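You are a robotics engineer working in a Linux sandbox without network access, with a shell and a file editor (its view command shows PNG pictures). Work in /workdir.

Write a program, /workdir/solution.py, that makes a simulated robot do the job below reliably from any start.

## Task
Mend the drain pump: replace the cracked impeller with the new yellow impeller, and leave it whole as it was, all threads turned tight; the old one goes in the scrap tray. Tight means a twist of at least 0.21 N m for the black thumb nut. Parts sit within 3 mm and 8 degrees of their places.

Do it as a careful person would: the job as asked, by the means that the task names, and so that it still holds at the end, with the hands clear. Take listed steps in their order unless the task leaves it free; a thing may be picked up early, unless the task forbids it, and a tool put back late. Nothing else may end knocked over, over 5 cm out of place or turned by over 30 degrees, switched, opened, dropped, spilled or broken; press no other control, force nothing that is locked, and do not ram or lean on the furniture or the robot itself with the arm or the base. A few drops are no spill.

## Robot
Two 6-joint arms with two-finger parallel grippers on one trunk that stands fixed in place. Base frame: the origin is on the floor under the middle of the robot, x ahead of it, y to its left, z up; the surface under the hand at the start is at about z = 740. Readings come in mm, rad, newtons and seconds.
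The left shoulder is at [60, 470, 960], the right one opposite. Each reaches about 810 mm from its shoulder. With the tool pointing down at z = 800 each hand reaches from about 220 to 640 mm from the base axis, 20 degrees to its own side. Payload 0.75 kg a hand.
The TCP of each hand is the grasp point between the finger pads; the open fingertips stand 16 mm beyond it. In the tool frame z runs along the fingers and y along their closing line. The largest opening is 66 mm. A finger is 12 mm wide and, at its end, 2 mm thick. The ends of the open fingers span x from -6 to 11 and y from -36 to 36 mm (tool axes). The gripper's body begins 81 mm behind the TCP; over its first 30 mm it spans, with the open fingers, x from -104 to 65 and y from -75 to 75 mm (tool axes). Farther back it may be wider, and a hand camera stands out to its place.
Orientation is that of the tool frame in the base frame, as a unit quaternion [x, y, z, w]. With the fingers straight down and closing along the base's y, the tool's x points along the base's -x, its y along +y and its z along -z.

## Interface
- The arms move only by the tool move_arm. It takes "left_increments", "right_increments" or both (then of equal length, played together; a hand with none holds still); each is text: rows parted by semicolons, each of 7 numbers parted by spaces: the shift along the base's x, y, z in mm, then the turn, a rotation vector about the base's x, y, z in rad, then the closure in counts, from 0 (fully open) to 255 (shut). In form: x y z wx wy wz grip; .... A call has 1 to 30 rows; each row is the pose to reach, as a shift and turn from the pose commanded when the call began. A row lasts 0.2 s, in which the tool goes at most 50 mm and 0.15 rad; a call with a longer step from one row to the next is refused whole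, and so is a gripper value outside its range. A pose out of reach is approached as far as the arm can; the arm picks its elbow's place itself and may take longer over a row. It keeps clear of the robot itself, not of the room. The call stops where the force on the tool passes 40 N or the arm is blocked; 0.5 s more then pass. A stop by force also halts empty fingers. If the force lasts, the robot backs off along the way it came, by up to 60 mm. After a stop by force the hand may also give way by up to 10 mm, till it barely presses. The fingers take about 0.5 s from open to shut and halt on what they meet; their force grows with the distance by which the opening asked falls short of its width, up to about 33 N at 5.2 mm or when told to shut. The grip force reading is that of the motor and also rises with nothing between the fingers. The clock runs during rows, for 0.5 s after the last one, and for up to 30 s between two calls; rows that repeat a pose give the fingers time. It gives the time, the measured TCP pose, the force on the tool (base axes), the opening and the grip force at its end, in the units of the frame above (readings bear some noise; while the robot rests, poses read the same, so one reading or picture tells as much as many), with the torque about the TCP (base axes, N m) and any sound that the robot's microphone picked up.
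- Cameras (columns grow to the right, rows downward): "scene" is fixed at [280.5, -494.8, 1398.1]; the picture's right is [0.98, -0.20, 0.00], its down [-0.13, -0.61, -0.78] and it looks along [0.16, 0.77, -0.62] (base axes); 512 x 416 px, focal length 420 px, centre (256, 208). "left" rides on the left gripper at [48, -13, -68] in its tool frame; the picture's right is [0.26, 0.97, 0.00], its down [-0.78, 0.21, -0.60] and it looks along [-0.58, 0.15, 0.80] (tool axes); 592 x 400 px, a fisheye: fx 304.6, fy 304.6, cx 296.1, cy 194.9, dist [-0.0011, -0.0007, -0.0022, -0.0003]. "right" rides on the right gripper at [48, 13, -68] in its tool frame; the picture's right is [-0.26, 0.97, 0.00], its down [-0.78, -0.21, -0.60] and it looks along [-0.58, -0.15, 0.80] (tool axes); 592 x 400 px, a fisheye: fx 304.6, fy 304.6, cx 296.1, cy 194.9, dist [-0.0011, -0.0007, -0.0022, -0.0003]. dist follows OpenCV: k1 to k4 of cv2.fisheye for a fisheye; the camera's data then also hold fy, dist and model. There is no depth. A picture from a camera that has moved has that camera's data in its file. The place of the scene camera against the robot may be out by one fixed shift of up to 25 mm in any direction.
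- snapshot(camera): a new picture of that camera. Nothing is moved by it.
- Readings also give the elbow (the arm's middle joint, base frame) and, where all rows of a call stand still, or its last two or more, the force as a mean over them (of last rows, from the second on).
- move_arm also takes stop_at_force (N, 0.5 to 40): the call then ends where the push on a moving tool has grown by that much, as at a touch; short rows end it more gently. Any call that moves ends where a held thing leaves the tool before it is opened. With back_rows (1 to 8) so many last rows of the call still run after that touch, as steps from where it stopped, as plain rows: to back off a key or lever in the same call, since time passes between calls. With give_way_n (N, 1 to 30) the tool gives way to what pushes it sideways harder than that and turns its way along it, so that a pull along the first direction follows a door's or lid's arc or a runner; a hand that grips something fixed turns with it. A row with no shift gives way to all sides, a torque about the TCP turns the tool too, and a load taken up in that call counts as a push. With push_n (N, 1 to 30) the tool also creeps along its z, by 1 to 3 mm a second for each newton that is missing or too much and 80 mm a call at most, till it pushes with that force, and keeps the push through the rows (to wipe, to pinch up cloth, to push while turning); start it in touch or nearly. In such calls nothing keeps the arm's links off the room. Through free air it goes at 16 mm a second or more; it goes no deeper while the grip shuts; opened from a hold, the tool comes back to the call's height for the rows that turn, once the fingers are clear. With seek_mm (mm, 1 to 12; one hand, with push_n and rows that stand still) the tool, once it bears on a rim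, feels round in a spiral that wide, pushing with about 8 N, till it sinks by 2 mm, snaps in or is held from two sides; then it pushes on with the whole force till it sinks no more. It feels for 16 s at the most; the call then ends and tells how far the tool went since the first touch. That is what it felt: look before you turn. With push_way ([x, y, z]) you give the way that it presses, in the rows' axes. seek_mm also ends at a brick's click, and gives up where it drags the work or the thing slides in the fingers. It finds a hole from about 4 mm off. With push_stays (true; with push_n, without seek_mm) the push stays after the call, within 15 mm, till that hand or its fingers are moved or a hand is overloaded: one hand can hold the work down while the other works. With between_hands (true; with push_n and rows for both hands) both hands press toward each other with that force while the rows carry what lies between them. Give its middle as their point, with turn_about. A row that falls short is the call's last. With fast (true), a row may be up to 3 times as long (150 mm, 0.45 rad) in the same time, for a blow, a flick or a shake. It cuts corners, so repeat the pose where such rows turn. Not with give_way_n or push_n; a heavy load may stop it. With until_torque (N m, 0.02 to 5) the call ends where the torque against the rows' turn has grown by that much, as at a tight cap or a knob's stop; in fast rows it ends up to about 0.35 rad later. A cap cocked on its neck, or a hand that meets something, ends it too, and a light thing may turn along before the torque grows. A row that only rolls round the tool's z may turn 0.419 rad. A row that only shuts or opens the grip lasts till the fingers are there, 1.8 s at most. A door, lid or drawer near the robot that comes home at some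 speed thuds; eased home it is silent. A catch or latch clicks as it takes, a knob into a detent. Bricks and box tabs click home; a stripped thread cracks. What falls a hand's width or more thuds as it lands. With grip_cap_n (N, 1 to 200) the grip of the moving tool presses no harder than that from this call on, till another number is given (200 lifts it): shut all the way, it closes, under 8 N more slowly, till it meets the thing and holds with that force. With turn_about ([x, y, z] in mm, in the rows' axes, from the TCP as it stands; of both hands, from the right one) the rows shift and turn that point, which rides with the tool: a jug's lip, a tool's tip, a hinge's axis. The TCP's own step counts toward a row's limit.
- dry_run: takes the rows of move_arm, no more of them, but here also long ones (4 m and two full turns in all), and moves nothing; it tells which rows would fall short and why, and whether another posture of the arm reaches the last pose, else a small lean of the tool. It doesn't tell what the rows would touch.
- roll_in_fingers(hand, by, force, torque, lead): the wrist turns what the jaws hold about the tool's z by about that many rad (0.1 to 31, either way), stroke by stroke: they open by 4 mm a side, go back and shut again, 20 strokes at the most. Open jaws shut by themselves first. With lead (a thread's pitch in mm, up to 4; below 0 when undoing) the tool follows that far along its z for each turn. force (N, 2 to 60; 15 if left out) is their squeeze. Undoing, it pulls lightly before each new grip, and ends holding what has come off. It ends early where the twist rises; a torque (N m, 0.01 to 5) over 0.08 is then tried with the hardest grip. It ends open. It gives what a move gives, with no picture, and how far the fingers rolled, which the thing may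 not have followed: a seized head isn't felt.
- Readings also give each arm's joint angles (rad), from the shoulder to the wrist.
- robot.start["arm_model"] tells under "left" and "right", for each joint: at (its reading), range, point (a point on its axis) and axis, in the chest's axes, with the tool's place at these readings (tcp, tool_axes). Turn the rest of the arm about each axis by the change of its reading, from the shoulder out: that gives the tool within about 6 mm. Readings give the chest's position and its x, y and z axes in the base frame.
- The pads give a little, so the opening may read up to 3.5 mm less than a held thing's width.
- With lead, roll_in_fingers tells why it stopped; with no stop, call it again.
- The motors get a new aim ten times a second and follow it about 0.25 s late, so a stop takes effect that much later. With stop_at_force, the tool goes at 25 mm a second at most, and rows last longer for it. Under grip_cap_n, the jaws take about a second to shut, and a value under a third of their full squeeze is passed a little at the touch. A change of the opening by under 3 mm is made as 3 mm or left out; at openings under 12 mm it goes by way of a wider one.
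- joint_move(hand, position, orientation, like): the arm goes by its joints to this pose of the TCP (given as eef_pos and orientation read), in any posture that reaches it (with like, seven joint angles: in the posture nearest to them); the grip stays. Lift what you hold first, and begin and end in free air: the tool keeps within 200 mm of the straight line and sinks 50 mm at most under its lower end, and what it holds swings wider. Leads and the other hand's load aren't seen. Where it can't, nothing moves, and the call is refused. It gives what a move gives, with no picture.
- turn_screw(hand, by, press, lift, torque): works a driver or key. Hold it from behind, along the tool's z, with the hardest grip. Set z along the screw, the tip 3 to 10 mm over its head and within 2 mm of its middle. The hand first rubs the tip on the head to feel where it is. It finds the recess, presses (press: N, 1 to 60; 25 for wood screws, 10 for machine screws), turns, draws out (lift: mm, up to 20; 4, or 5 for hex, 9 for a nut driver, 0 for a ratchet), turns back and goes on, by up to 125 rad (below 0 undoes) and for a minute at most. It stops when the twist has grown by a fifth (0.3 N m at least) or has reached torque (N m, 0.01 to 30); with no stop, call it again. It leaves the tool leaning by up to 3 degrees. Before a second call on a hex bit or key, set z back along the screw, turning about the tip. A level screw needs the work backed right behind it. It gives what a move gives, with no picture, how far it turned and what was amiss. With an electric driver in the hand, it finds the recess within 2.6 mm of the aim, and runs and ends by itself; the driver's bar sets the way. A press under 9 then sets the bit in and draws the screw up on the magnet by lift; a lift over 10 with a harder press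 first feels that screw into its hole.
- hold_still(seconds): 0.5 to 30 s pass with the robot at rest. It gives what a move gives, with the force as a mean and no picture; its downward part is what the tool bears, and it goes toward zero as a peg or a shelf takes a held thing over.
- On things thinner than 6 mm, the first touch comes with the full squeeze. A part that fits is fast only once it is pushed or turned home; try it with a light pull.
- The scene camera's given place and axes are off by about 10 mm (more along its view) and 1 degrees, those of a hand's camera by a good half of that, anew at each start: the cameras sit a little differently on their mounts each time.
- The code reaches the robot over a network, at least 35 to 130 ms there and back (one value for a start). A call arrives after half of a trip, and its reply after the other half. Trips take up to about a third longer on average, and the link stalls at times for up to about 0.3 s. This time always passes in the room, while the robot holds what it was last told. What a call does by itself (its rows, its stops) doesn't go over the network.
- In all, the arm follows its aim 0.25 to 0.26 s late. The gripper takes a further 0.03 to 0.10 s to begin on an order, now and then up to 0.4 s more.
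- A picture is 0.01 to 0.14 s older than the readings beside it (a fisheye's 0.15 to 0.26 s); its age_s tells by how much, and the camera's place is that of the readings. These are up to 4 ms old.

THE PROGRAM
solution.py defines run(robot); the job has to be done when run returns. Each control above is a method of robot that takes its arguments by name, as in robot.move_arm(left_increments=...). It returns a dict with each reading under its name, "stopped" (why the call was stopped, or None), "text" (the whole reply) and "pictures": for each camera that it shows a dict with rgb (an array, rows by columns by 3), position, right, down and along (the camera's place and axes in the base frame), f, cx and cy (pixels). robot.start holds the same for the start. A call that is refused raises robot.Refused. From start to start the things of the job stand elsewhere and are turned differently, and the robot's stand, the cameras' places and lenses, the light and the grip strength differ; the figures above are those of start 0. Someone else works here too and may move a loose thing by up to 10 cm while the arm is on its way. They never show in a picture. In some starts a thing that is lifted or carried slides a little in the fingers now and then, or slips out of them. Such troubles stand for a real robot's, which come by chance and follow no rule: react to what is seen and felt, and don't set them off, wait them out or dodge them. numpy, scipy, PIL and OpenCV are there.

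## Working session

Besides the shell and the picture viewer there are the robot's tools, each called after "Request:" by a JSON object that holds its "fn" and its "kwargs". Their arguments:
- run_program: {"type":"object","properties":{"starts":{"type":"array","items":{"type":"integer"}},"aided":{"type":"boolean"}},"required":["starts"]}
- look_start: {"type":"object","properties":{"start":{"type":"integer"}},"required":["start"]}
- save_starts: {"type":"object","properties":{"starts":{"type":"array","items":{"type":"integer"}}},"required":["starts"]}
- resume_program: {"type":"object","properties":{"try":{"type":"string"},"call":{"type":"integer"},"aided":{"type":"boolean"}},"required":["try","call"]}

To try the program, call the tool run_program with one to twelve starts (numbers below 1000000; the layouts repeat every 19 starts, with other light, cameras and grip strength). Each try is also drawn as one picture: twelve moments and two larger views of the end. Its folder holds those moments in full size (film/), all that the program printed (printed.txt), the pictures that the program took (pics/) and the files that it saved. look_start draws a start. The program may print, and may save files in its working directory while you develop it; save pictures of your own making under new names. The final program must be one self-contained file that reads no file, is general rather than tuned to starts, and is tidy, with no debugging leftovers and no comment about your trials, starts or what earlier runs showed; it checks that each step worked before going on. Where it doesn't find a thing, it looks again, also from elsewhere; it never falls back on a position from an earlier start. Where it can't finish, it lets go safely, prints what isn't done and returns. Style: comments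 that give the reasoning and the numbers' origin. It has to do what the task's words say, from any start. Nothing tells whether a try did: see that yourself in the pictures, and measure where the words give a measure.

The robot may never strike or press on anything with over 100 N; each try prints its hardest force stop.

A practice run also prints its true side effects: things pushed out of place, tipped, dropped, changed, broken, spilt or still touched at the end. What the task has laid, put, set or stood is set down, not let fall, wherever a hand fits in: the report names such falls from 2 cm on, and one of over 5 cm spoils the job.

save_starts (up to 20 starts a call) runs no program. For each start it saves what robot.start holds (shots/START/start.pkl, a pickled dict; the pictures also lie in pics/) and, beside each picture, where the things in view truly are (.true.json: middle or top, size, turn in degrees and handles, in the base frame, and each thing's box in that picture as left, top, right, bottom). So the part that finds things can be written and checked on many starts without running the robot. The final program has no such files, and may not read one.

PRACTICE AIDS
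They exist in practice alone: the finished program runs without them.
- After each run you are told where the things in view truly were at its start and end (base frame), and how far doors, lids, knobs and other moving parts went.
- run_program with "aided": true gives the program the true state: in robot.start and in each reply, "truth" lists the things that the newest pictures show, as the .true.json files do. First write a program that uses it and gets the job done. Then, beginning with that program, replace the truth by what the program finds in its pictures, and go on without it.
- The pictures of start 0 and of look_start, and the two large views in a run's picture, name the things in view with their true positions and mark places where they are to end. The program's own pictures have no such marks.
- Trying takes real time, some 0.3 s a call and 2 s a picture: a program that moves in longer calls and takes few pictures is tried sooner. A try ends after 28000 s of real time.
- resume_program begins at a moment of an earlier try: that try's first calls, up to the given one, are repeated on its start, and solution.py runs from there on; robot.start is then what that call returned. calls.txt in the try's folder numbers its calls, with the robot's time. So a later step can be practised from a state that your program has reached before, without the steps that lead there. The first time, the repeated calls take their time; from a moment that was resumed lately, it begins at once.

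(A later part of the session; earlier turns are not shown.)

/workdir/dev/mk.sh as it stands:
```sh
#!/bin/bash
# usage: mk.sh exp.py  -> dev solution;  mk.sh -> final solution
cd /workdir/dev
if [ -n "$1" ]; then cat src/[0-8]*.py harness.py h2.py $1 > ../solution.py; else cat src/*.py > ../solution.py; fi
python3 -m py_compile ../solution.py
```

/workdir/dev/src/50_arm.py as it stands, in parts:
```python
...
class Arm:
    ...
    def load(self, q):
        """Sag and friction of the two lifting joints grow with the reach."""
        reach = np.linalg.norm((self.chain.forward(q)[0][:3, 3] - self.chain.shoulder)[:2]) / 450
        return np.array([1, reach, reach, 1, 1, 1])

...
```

View /tmp/a.png

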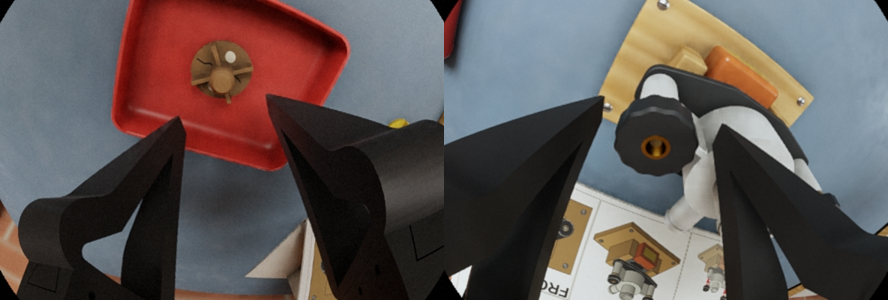

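```bash
cd /workdir/dev && ./mk.sh && wc -l ../solution.py && sed -n 1,40p ../solution.py && python3 -m pyflakes ../solution.py 2>&1 | head; grep -n "open(\|pickle\|truth\|print(" ../solution.py; grep -n -i "start [0-9]\|trial\|earlier\|run [0-9]" ../solution.py | head
```

```text
2019 ../solution.py
"""Mends the drain pump: nuts and housing off, cracked impeller to the tray, yellow one on, housing and nuts back.

The arms' readings are off by millimetres and degrees, more than a nut's play on its stud. So each thing is a small
model of convex solids whose outline is fitted to the hand cameras' pictures, and one Gaussian belief holds the things'
poses together with the readings' errors. The left hand works on the pump; the right one helps where the left does not
reach. Each step checks its result by sight or feel; if that is wrong, it raises Trouble and is taken up again.
"""
import copy
from collections import namedtuple

import cv2
import numpy as np
from scipy.spatial import ConvexHull
from scipy.spatial.transform import Rotation

# ----------------------------------------------------------------------------- poses
# Poses are 4 x 4 matrices; lengths are in mm, angles in rad.

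DOWN = np.diag([-1.0, 1.0, -1.0])      # fingers straight down, closing along y
UP = np.array([0.0, 0.0, 1.0])


def turn(v):
    """Rotation matrix of a rotation vector."""
    return cv2.Rodrigues(np.array(v, float))[0]


def rotvec(R):
    return Rotation.from_matrix(R[:3, :3]).as_rotvec()


def pose(p=(0, 0, 0), R=None):
    T = np.eye(4)
    T[:3, 3] = p
    if R is not None:
        T[:3, :3] = R
    return T


def upright(p, yaw=0.0):
python3.13: No module named pyflakes
1986:                print('Trouble:', why)
2017:        print('Not done: ' + '; '.join(step[0] for step in steps))
2019:        print('The pump is mended; the nuts withstand %.2f and %.2f N m.' % tuple(job.twists.values()))
469:    def mismatch(self, patch, trials, blur):
470:        """How badly a patch fits the picture, blurred by 1 to 4 px, for each trial of the unknowns."""
473:            return np.full(len(trials), UNSEEN)
477:        uv = pic.project(np.stack([apply(self.place(x), patch[0]) for x in trials]))
```

Request:
{"fn": "run_program", "kwargs": {"starts": [300,301,302,303,304,305,306,307,308,309,310,311]}}

```text
start 300: the program ran to its end; ended at 924 s after 620 calls; force stops 0; side effects: none; picture: runs/061_start300/film.png
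truly, at the start (base frame, mm): yellow impeller middle [513.0, 7.0, 754.0], turned 0.0 degrees; pump housing middle [506.0, 150.0, 846.0], turned -90.0 degrees; black thumb nut middle [478.0, 204.0, 856.0], turned -90.0 degrees; black thumb nut middle [478.0, 96.0, 856.0], turned -90.0 degrees; drain scrap top [510.0, -177.0, 744.0], turned -93.0 degrees; scrap tray middle [510.0, -177.0, 755.0], turned -93.0 degrees
truly, at the end (base frame, mm): pump housing middle [507.0, 150.0, 846.0], turned -90.0 degrees; black thumb nut middle [478.0, 204.0, 856.0], turned 145.0 degrees; black thumb nut middle [478.0, 96.0, 856.0], turned 160.0 degrees; cracked impeller middle [510.0, -177.0, 758.0], turned -147.0 degrees; drain scrap top [510.0, -177.0, 744.0], turned -93.0 degrees; scrap tray middle [510.0, -177.0, 755.0], turned -93.0 degrees
The pump is mended; the nuts withstand 0.40 and 0.42 N m.

start 301: the program ran to its end; ended at 860 s after 621 calls; force stops 0; side effects: none; picture: runs/061_start301/film.png
truly, at the start (base frame, mm): yellow impeller middle [391.0, 81.0, 754.0], turned 105.0 degrees; pump housing middle [506.0, 200.0, 846.0], turned -90.0 degrees; black thumb nut middle [478.0, 254.0, 856.0], turned -90.0 degrees; black thumb nut middle [478.0, 146.0, 856.0], turned -90.0 degrees; drain scrap top [505.0, -127.0, 744.0], turned -56.0 degrees; scrap tray middle [505.0, -127.0, 755.0], turned -56.0 degrees
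truly, at the end (base frame, mm): pump housing middle [506.0, 200.0, 846.0], turned -90.0 degrees; black thumb nut middle [478.0, 146.0, 856.0], turned -134.0 degrees; cracked impeller middle [506.0, -124.0, 758.0], turned -165.0 degrees; drain scrap top [505.0, -127.0, 744.0], turned -56.0 degrees; scrap tray middle [505.0, -127.0, 755.0], turned -56.0 degrees
The pump is mended; the nuts withstand 0.41 and 0.38 N m.

start 302: the program ran to its end; ended at 871 s after 598 calls; force stops 0; side effects: none; picture: runs/061_start302/film.png
truly, at the start (base frame, mm): yellow impeller middle [545.0, 416.0, 754.0], turned -45.0 degrees; pump housing middle [556.0, 250.0, 846.0], turned -90.0 degrees; black thumb nut middle [528.0, 304.0, 856.0], turned -90.0 degrees; black thumb nut middle [528.0, 196.0, 856.0], turned -90.0 degrees; drain scrap top [416.0, -51.0, 744.0], turned -79.0 degrees; scrap tray middle [416.0, -51.0, 755.0], turned -79.0 degrees
truly, at the end (base frame, mm): pump housing middle [556.0, 249.0, 846.0], turned -90.0 degrees; black thumb nut middle [528.0, 304.0, 856.0], turned 157.0 degrees; black thumb nut middle [528.0, 196.0, 856.0], turned 176.0 degrees; cracked impeller middle [418.0, -51.0, 758.0], turned -146.0 degrees; drain scrap top [416.0, -51.0, 744.0], turned -79.0 degrees; scrap tray middle [416.0, -51.0, 755.0], turned -79.0 degrees
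The pump is mended; the nuts withstand 0.45 and 0.46 N m.

start 303: the program ran to its end; ended at 901 s after 648 calls; force stops 0; side effects: none; picture: runs/061_start303/film.png
truly, at the start (base frame, mm): yellow impeller middle [396.0, 127.0, 754.0], turned 163.0 degrees; pump housing middle [556.0, 150.0, 846.0], turned -90.0 degrees; black thumb nut middle [528.0, 204.0, 856.0], turned -90.0 degrees; black thumb nut middle [528.0, 96.0, 856.0], turned -90.0 degrees; drain scrap top [526.0, -148.0, 744.0], turned -130.0 degrees; scrap tray middle [526.0, -148.0, 755.0], turned -130.0 degrees
truly, at the end (base frame, mm): pump housing middle [556.0, 150.0, 846.0], turned -90.0 degrees; black thumb nut middle [528.0, 96.0, 856.0], turned 167.0 degrees; cracked impeller middle [525.0, -148.0, 758.0], turned -145.0 degrees; drain scrap top [526.0, -148.0, 744.0], turned -130.0 degrees; scrap tray middle [526.0, -148.0, 755.0], turned -130.0 degrees
The pump is mended; the nuts withstand 0.40 and 0.47 N m.

start 304: the program ran to its end; ended at 843 s after 586 calls; force stops 0; side effects: none; picture: runs/061_start304/film.png
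truly, at the start (base frame, mm): yellow impeller middle [388.0, 189.0, 754.0], turned 108.0 degrees; pump housing middle [556.0, 250.0, 846.0], turned -90.0 degrees; black thumb nut middle [528.0, 304.0, 856.0], turned -90.0 degrees; black thumb nut middle [528.0, 196.0, 856.0], turned -90.0 degrees; drain scrap top [448.0, -67.0, 744.0], turned -57.0 degrees; scrap tray middle [448.0, -67.0, 755.0], turned -57.0 degrees
truly, at the end (base frame, mm): pump housing middle [556.0, 250.0, 846.0], turned -90.0 degrees; black thumb nut middle [528.0, 304.0, 856.0], turned 170.0 degrees; black thumb nut middle [528.0, 196.0, 856.0], turned 158.0 degrees; cracked impeller middle [449.0, -68.0, 758.0], turned -144.0 degrees; drain scrap top [448.0, -67.0, 744.0], turned -57.0 degrees; scrap tray middle [448.0, -67.0, 755.0], turned -57.0 degrees
The pump is mended; the nuts withstand 0.40 and 0.43 N m.

start 305: the program ran to its end; ended at 901 s after 622 calls; force stops 0; side effects: none; picture: runs/061_start305/film.png
truly, at the start (base frame, mm): yellow impeller middle [352.0, 189.0, 754.0], turned -167.0 degrees; pump housing middle [556.0, 200.0, 846.0], turned -90.0 degrees; black thumb nut middle [528.0, 254.0, 856.0], turned -90.0 degrees; black thumb nut middle [528.0, 146.0, 856.0], turned -90.0 degrees; drain scrap top [470.0, -30.0, 744.0], turned -167.0 degrees; scrap tray middle [470.0, -30.0, 755.0], turned -167.0 degrees
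truly, at the end (base frame, mm): pump housing middle [556.0, 200.0, 846.0], turned -90.0 degrees; black thumb nut middle [528.0, 254.0, 856.0], turned 173.0 degrees; black thumb nut middle [528.0, 146.0, 856.0], turned 178.0 degrees; cracked impeller middle [470.0, -29.0, 758.0], turned -172.0 degrees; drain scrap top [470.0, -30.0, 744.0], turned -167.0 degrees; scrap tray middle [470.0, -30.0, 755.0], turned -167.0 degrees
The pump is mended; the nuts withstand 0.40 and 0.39 N m.

start 306: the program ran to its end; ended at 829 s after 586 calls; force stops 0; side effects: none; picture: runs/061_start306/film.png
truly, at the start (base frame, mm): yellow impeller middle [619.0, 124.0, 754.0], turned -129.0 degrees; pump housing middle [506.0, 200.0, 846.0], turned -90.0 degrees; black thumb nut middle [478.0, 254.0, 856.0], turned -90.0 degrees; black thumb nut middle [478.0, 146.0, 856.0], turned -90.0 degrees; cracked impeller middle [490.0, 200.0, 836.0], turned -90.0 degrees; drain scrap top [460.0, -163.0, 744.0], turned -117.0 degrees; scrap tray middle [460.0, -163.0, 755.0], turned -117.0 degrees
truly, at the end (base frame, mm): yellow impeller middle [490.0, 200.0, 836.0], turned 90.0 degrees; pump housing middle [507.0, 200.0, 846.0], turned -90.0 degrees; black thumb nut middle [478.0, 254.0, 856.0], turned 173.0 degrees; black thumb nut middle [478.0, 146.0, 856.0], turned -179.0 degrees; cracked impeller middle [460.0, -163.0, 758.0], turned -120.0 degrees; drain scrap top [460.0, -163.0, 744.0], turned -117.0 degrees; scrap tray middle [460.0, -163.0, 755.0], turned -117.0 degrees
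The pump is mended; the nuts withstand 0.49 and 0.42 N m.

start 307: the program ran to its end; ended at 900 s after 601 calls; force stops 0; side effects: none; picture: runs/061_start307/film.png
truly, at the start (base frame, mm): yellow impeller middle [355.0, 121.0, 754.0], turned 161.0 degrees; pump housing middle [506.0, 150.0, 846.0], turned -90.0 degrees; black thumb nut middle [478.0, 204.0, 856.0], turned -90.0 degrees; black thumb nut middle [478.0, 96.0, 856.0], turned -90.0 degrees; drain scrap top [402.0, -120.0, 744.0], turned 48.0 degrees; scrap tray middle [402.0, -120.0, 755.0], turned 48.0 degrees
truly, at the end (base frame, mm): pump housing middle [507.0, 150.0, 846.0], turned -90.0 degrees; black thumb nut middle [478.0, 204.0, 856.0], turned 173.0 degrees; black thumb nut middle [478.0, 96.0, 856.0], turned 168.0 degrees; cracked impeller middle [402.0, -121.0, 758.0], turned -116.0 degrees; drain scrap top [402.0, -120.0, 744.0], turned 48.0 degrees; scrap tray middle [402.0, -120.0, 755.0], turned 48.0 degrees
The pump is mended; the nuts withstand 0.44 and 0.38 N m.

start 308: the program ran to its end; ended at 829 s after 575 calls; force stops 0; side effects: none; picture: runs/061_start308/film.png
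truly, at the start (base frame, mm): yellow impeller middle [367.0, 51.0, 754.0], turned 63.0 degrees; pump housing middle [506.0, 200.0, 846.0], turned -90.0 degrees; black thumb nut middle [478.0, 254.0, 856.0], turned -90.0 degrees; black thumb nut middle [478.0, 146.0, 856.0], turned -90.0 degrees; drain scrap top [428.0, -159.0, 744.0], turned -90.0 degrees; scrap tray middle [428.0, -159.0, 755.0], turned -90.0 degrees
truly, at the end (base frame, mm): pump housing middle [507.0, 200.0, 846.0], turned -90.0 degrees; black thumb nut middle [478.0, 254.0, 856.0], turned 163.0 degrees; black thumb nut middle [478.0, 146.0, 856.0], turned 66.0 degrees; cracked impeller middle [430.0, -159.0, 758.0], turned -141.0 degrees; drain scrap top [428.0, -159.0, 744.0], turned -90.0 degrees; scrap tray middle [428.0, -159.0, 755.0], turned -90.0 degrees
The pump is mended; the nuts withstand 0.44 and 0.45 N m.

start 309: the program ran to its end; ended at 913 s after 636 calls; force stops 0; side effects: none; picture: runs/061_start309/film.png
truly, at the start (base frame, mm): yellow impeller middle [311.0, 147.0, 754.0], turned -126.0 degrees; pump housing middle [506.0, 150.0, 846.0], turned -90.0 degrees; black thumb nut middle [478.0, 204.0, 856.0], turned -90.0 degrees; black thumb nut middle [478.0, 96.0, 856.0], turned -90.0 degrees; drain scrap top [395.0, -93.0, 744.0], turned -87.0 degrees; scrap tray middle [395.0, -93.0, 755.0], turned -87.0 degrees; pump leaflet middle [718.0, -48.0, 873.0], turned -79.0 degrees
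truly, at the end (base frame, mm): pump housing middle [506.0, 150.0, 846.0], turned -90.0 degrees; black thumb nut middle [478.0, 204.0, 856.0], turned 143.0 degrees; black thumb nut middle [478.0, 96.0, 856.0], turned 152.0 degrees; cracked impeller middle [396.0, -93.0, 758.0], turned -152.0 degrees; drain scrap top [395.0, -93.0, 744.0], turned -87.0 degrees; scrap tray middle [395.0, -93.0, 755.0], turned -87.0 degrees
The pump is mended; the nuts withstand 0.38 and 0.43 N m.

start 310: the program ran to its end; ended at 821 s after 581 calls; force stops 0; side effects: none; picture: runs/061_start310/film.png
truly, at the start (base frame, mm): yellow impeller middle [405.0, 190.0, 754.0], turned -60.0 degrees; pump housing middle [556.0, 200.0, 846.0], turned -90.0 degrees; black thumb nut middle [528.0, 254.0, 856.0], turned -90.0 degrees; black thumb nut middle [528.0, 146.0, 856.0], turned -90.0 degrees; drain scrap top [594.0, -168.0, 744.0], turned -88.0 degrees; scrap tray middle [594.0, -168.0, 755.0], turned -88.0 degrees
truly, at the end (base frame, mm): pump housing middle [557.0, 200.0, 846.0], turned -90.0 degrees; black thumb nut middle [528.0, 254.0, 856.0], turned 167.0 degrees; black thumb nut middle [528.0, 146.0, 856.0], turned 133.0 degrees; cracked impeller middle [594.0, -170.0, 758.0], turned -150.0 degrees; drain scrap top [592.0, -169.0, 744.0], turned -88.0 degrees; scrap tray middle [592.0, -169.0, 755.0], turned -88.0 degrees
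The pump is mended; the nuts withstand 0.44 and 0.42 N m.

start 311: the program ran to its end; ended at 835 s after 587 calls; force stops 0; side effects: none; picture: runs/061_start311/film.png
truly, at the start (base frame, mm): yellow impeller middle [557.0, -29.0, 754.0], turned 6.0 degrees; pump housing middle [506.0, 200.0, 846.0], turned -90.0 degrees; black thumb nut middle [478.0, 254.0, 856.0], turned -90.0 degrees; black thumb nut middle [478.0, 146.0, 856.0], turned -90.0 degrees; drain scrap top [433.0, -166.0, 744.0], turned -87.0 degrees; scrap tray middle [433.0, -166.0, 755.0], turned -87.0 degrees
truly, at the end (base frame, mm): pump housing middle [507.0, 200.0, 846.0], turned -90.0 degrees; black thumb nut middle [478.0, 254.0, 856.0], turned 163.0 degrees; black thumb nut middle [478.0, 146.0, 856.0], turned 152.0 degrees; cracked impeller middle [433.0, -167.0, 758.0], turned -143.0 degrees; drain scrap top [433.0, -166.0, 744.0], turned -87.0 degrees; scrap tray middle [433.0, -166.0, 755.0], turned -87.0 degrees
The pump is mended; the nuts withstand 0.39 and 0.44 N m.
```

```bash
cd /workdir/runs && python3 - <<'E'
import glob,cv2,numpy as np
cells=[]
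for d in sorted(glob.glob('061_start*')):
    fs=sorted(glob.glob(d+'/pics/*_left.png'),key=lambda f:int(f.split('/')[-1].split('_')[0]))
    calls=[l for l in open(d+'/calls.txt')]
    snaps={int(l.split()[0].strip(':.#')) for l in calls if 'snapshot' in l}
    fs=[f for f in fs if int(f.split('/')[-1].split('_')[0]) in snaps] or fs
    pick=None
    for f in fs:
        h=cv2.cvtColor(cv2.imread(f),cv2.COLOR_BGR2HSV)[40:300,180:420]
        if ((h[...,0]>22)&(h[...,0]<33)&(h[...,1]>150)&(h[...,2]>110)).sum()>1800: pick=f
    ims=[cv2.resize(cv2.imread(f)[20:300,156:436],(170,170),interpolation=cv2.INTER_AREA) for f in (pick,fs[-4],fs[-2])]
    im=np.hstack(ims); cv2.putText(im,d[-3:],(4,18),0,0.6,(0,255,0),2); cells.append(im)
cv2.imwrite('/tmp/a.png',np.vstack([np.hstack(cells[k:k+3]) for k in range(0,12,3)]))
E
cmp /workdir/solution.py 061_start311/solution.py && echo same file
```

```text
same file[ WARN:0@0.333] global loadsave.cpp:275 findDecoder imread_(''): can't open/read file: check file path/integrity
Traceback (most recent call last):
  File "<stdin>", line 12, in <module>
TypeError: 'NoneType' object is not subscriptable
```

View /tmp/a.png

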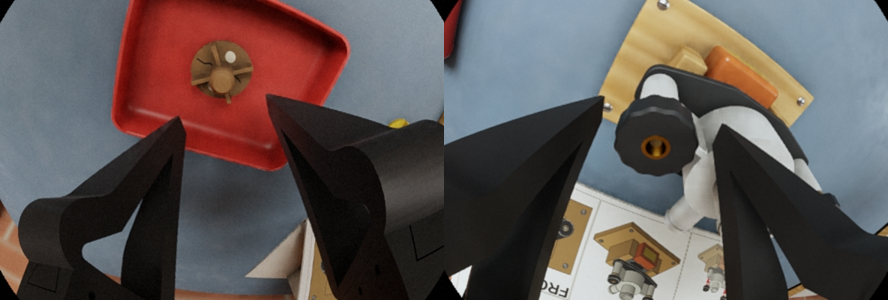

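```bash
cd /workdir/runs && python3 - <<'E'
import glob,cv2,numpy as np
cells=[]
for d in sorted(glob.glob('061_start*')):
    fs=sorted(glob.glob(d+'/pics/*_left.png'),key=lambda f:int(f.split('/')[-1].split('_')[0]))
    pick=fs[0]
    for f in fs[::-1]:
        h=cv2.cvtColor(cv2.imread(f),cv2.COLOR_BGR2HSV)[100:280,220:380]
        if ((h[...,0]>22)&(h[...,0]<33)&(h[...,1]>150)&(h[...,2]>110)).sum()>700 and (((h[...,0]<8)|(h[...,0]>172))&(h[...,1]>120)&(h[...,2]>80)).sum()>200: pick=f; break
    import json
    pos=[np.array(json.load(open(f[:-3]+'json'))['position']) for f in fs]
    last=[k for k in range(len(fs)) if pos[k][2]<1000][-1]
    other=[k for k in range(last) if np.linalg.norm((pos[k]-pos[last])[:2])>80 and abs(pos[k][2]-pos[last][2])<12][-1]
    ims=[cv2.resize(cv2.imread(f)[20:300,156:436],(170,170),interpolation=cv2.INTER_AREA) for f in (pick,fs[other],fs[last])]
    im=np.hstack(ims); cv2.putText(im,d[-3:],(4,18),0,0.6,(0,255,0),2); cells.append(im)
cv2.imwrite('/tmp/b.png',np.vstack([np.hstack(cells[k:k+3]) for k in range(0,12,3)]))
E
```

```text
(no output)
```

View /tmp/b.png

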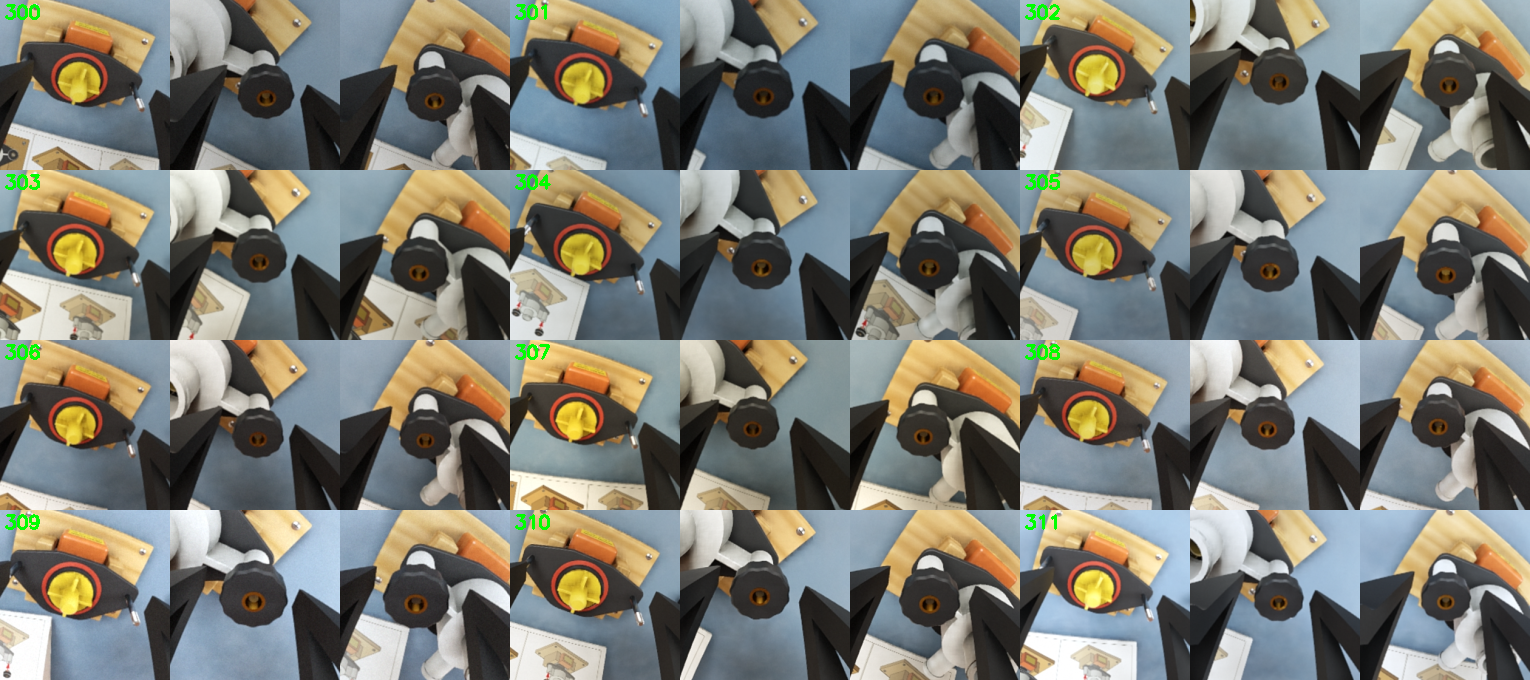

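```bash
cd /workdir && ls && wc -l solution.py && python3 -m py_compile solution.py && echo compiled && md5sum solution.py && (find . -path '*061*' -name 'solution*.py' | head -3 | xargs -r md5sum); grep -nE "open\(|truth|pickle|imread|imwrite|np\.load|np\.save" solution.py | head; sed -n 1,50p solution.py
```

```text
__pycache__
dev
pics
runs
shots
solution.py
start0
2019 solution.py
compiled
fb20b263972c7fb4e8f0d0f12a5301c0  solution.py
fb20b263972c7fb4e8f0d0f12a5301c0  ./runs/061_start305/solution.py
fb20b263972c7fb4e8f0d0f12a5301c0  ./runs/061_start308/solution.py
fb20b263972c7fb4e8f0d0f12a5301c0  ./runs/061_start302/solution.py
"""Mends the drain pump: nuts and housing off, cracked impeller to the tray, yellow one on, housing and nuts back.

The arms' readings are off by millimetres and degrees, more than a nut's play on its stud. So each thing is a small
model of convex solids whose outline is fitted to the hand cameras' pictures, and one Gaussian belief holds the things'
poses together with the readings' errors. The left hand works on the pump; the right one helps where the left does not
reach. Each step checks its result by sight or feel; if that is wrong, it raises Trouble and is taken up again.
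"""
import copy
from collections import namedtuple

import cv2
import numpy as np
from scipy.spatial import ConvexHull
from scipy.spatial.transform import Rotation

# ----------------------------------------------------------------------------- poses
# Poses are 4 x 4 matrices; lengths are in mm, angles in rad.

DOWN = np.diag([-1.0, 1.0, -1.0])      # fingers straight down, closing along y
UP = np.array([0.0, 0.0, 1.0])


def turn(v):
    """Rotation matrix of a rotation vector."""
    return cv2.Rodrigues(np.array(v, float))[0]


def rotvec(R):
    return Rotation.from_matrix(R[:3, :3]).as_rotvec()


def pose(p=(0, 0, 0), R=None):
    T = np.eye(4)
    T[:3, 3] = p
    if R is not None:
        T[:3, :3] = R
    return T


def upright(p, yaw=0.0):
    return pose(p, turn(yaw * UP))


def yaw_of(T):
    return bearing(T[:, 0])


def tilt_of(T):
    """Angle between a frame's z and the vertical."""
    return np.arccos(np.clip(T[2, 2], -1, 1))
```

```bash
cd /workdir && for f in $(find . -path '*061*' -name printed.txt | sort); do echo "== $f"; tail -n 6 $f; done
```

```text
== ./runs/061_start300/printed.txt
The pump is mended; the nuts withstand 0.40 and 0.42 N m.
== ./runs/061_start301/printed.txt
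The pump is mended; the nuts withstand 0.41 and 0.38 N m.
== ./runs/061_start302/printed.txt
The pump is mended; the nuts withstand 0.45 and 0.46 N m.
== ./runs/061_start303/printed.txt
The pump is mended; the nuts withstand 0.40 and 0.47 N m.
== ./runs/061_start304/printed.txt
The pump is mended; the nuts withstand 0.40 and 0.43 N m.
== ./runs/061_start305/printed.txt
The pump is mended; the nuts withstand 0.40 and 0.39 N m.
== ./runs/061_start306/printed.txt
The pump is mended; the nuts withstand 0.49 and 0.42 N m.
== ./runs/061_start307/printed.txt
The pump is mended; the nuts withstand 0.44 and 0.38 N m.
== ./runs/061_start308/printed.txt
The pump is mended; the nuts withstand 0.44 and 0.45 N m.
== ./runs/061_start309/printed.txt
The pump is mended; the nuts withstand 0.38 and 0.43 N m.
== ./runs/061_start310/printed.txt
The pump is mended; the nuts withstand 0.44 and 0.42 N m.
== ./runs/061_start311/printed.txt
The pump is mended; the nuts withstand 0.39 and 0.44 N m.
```

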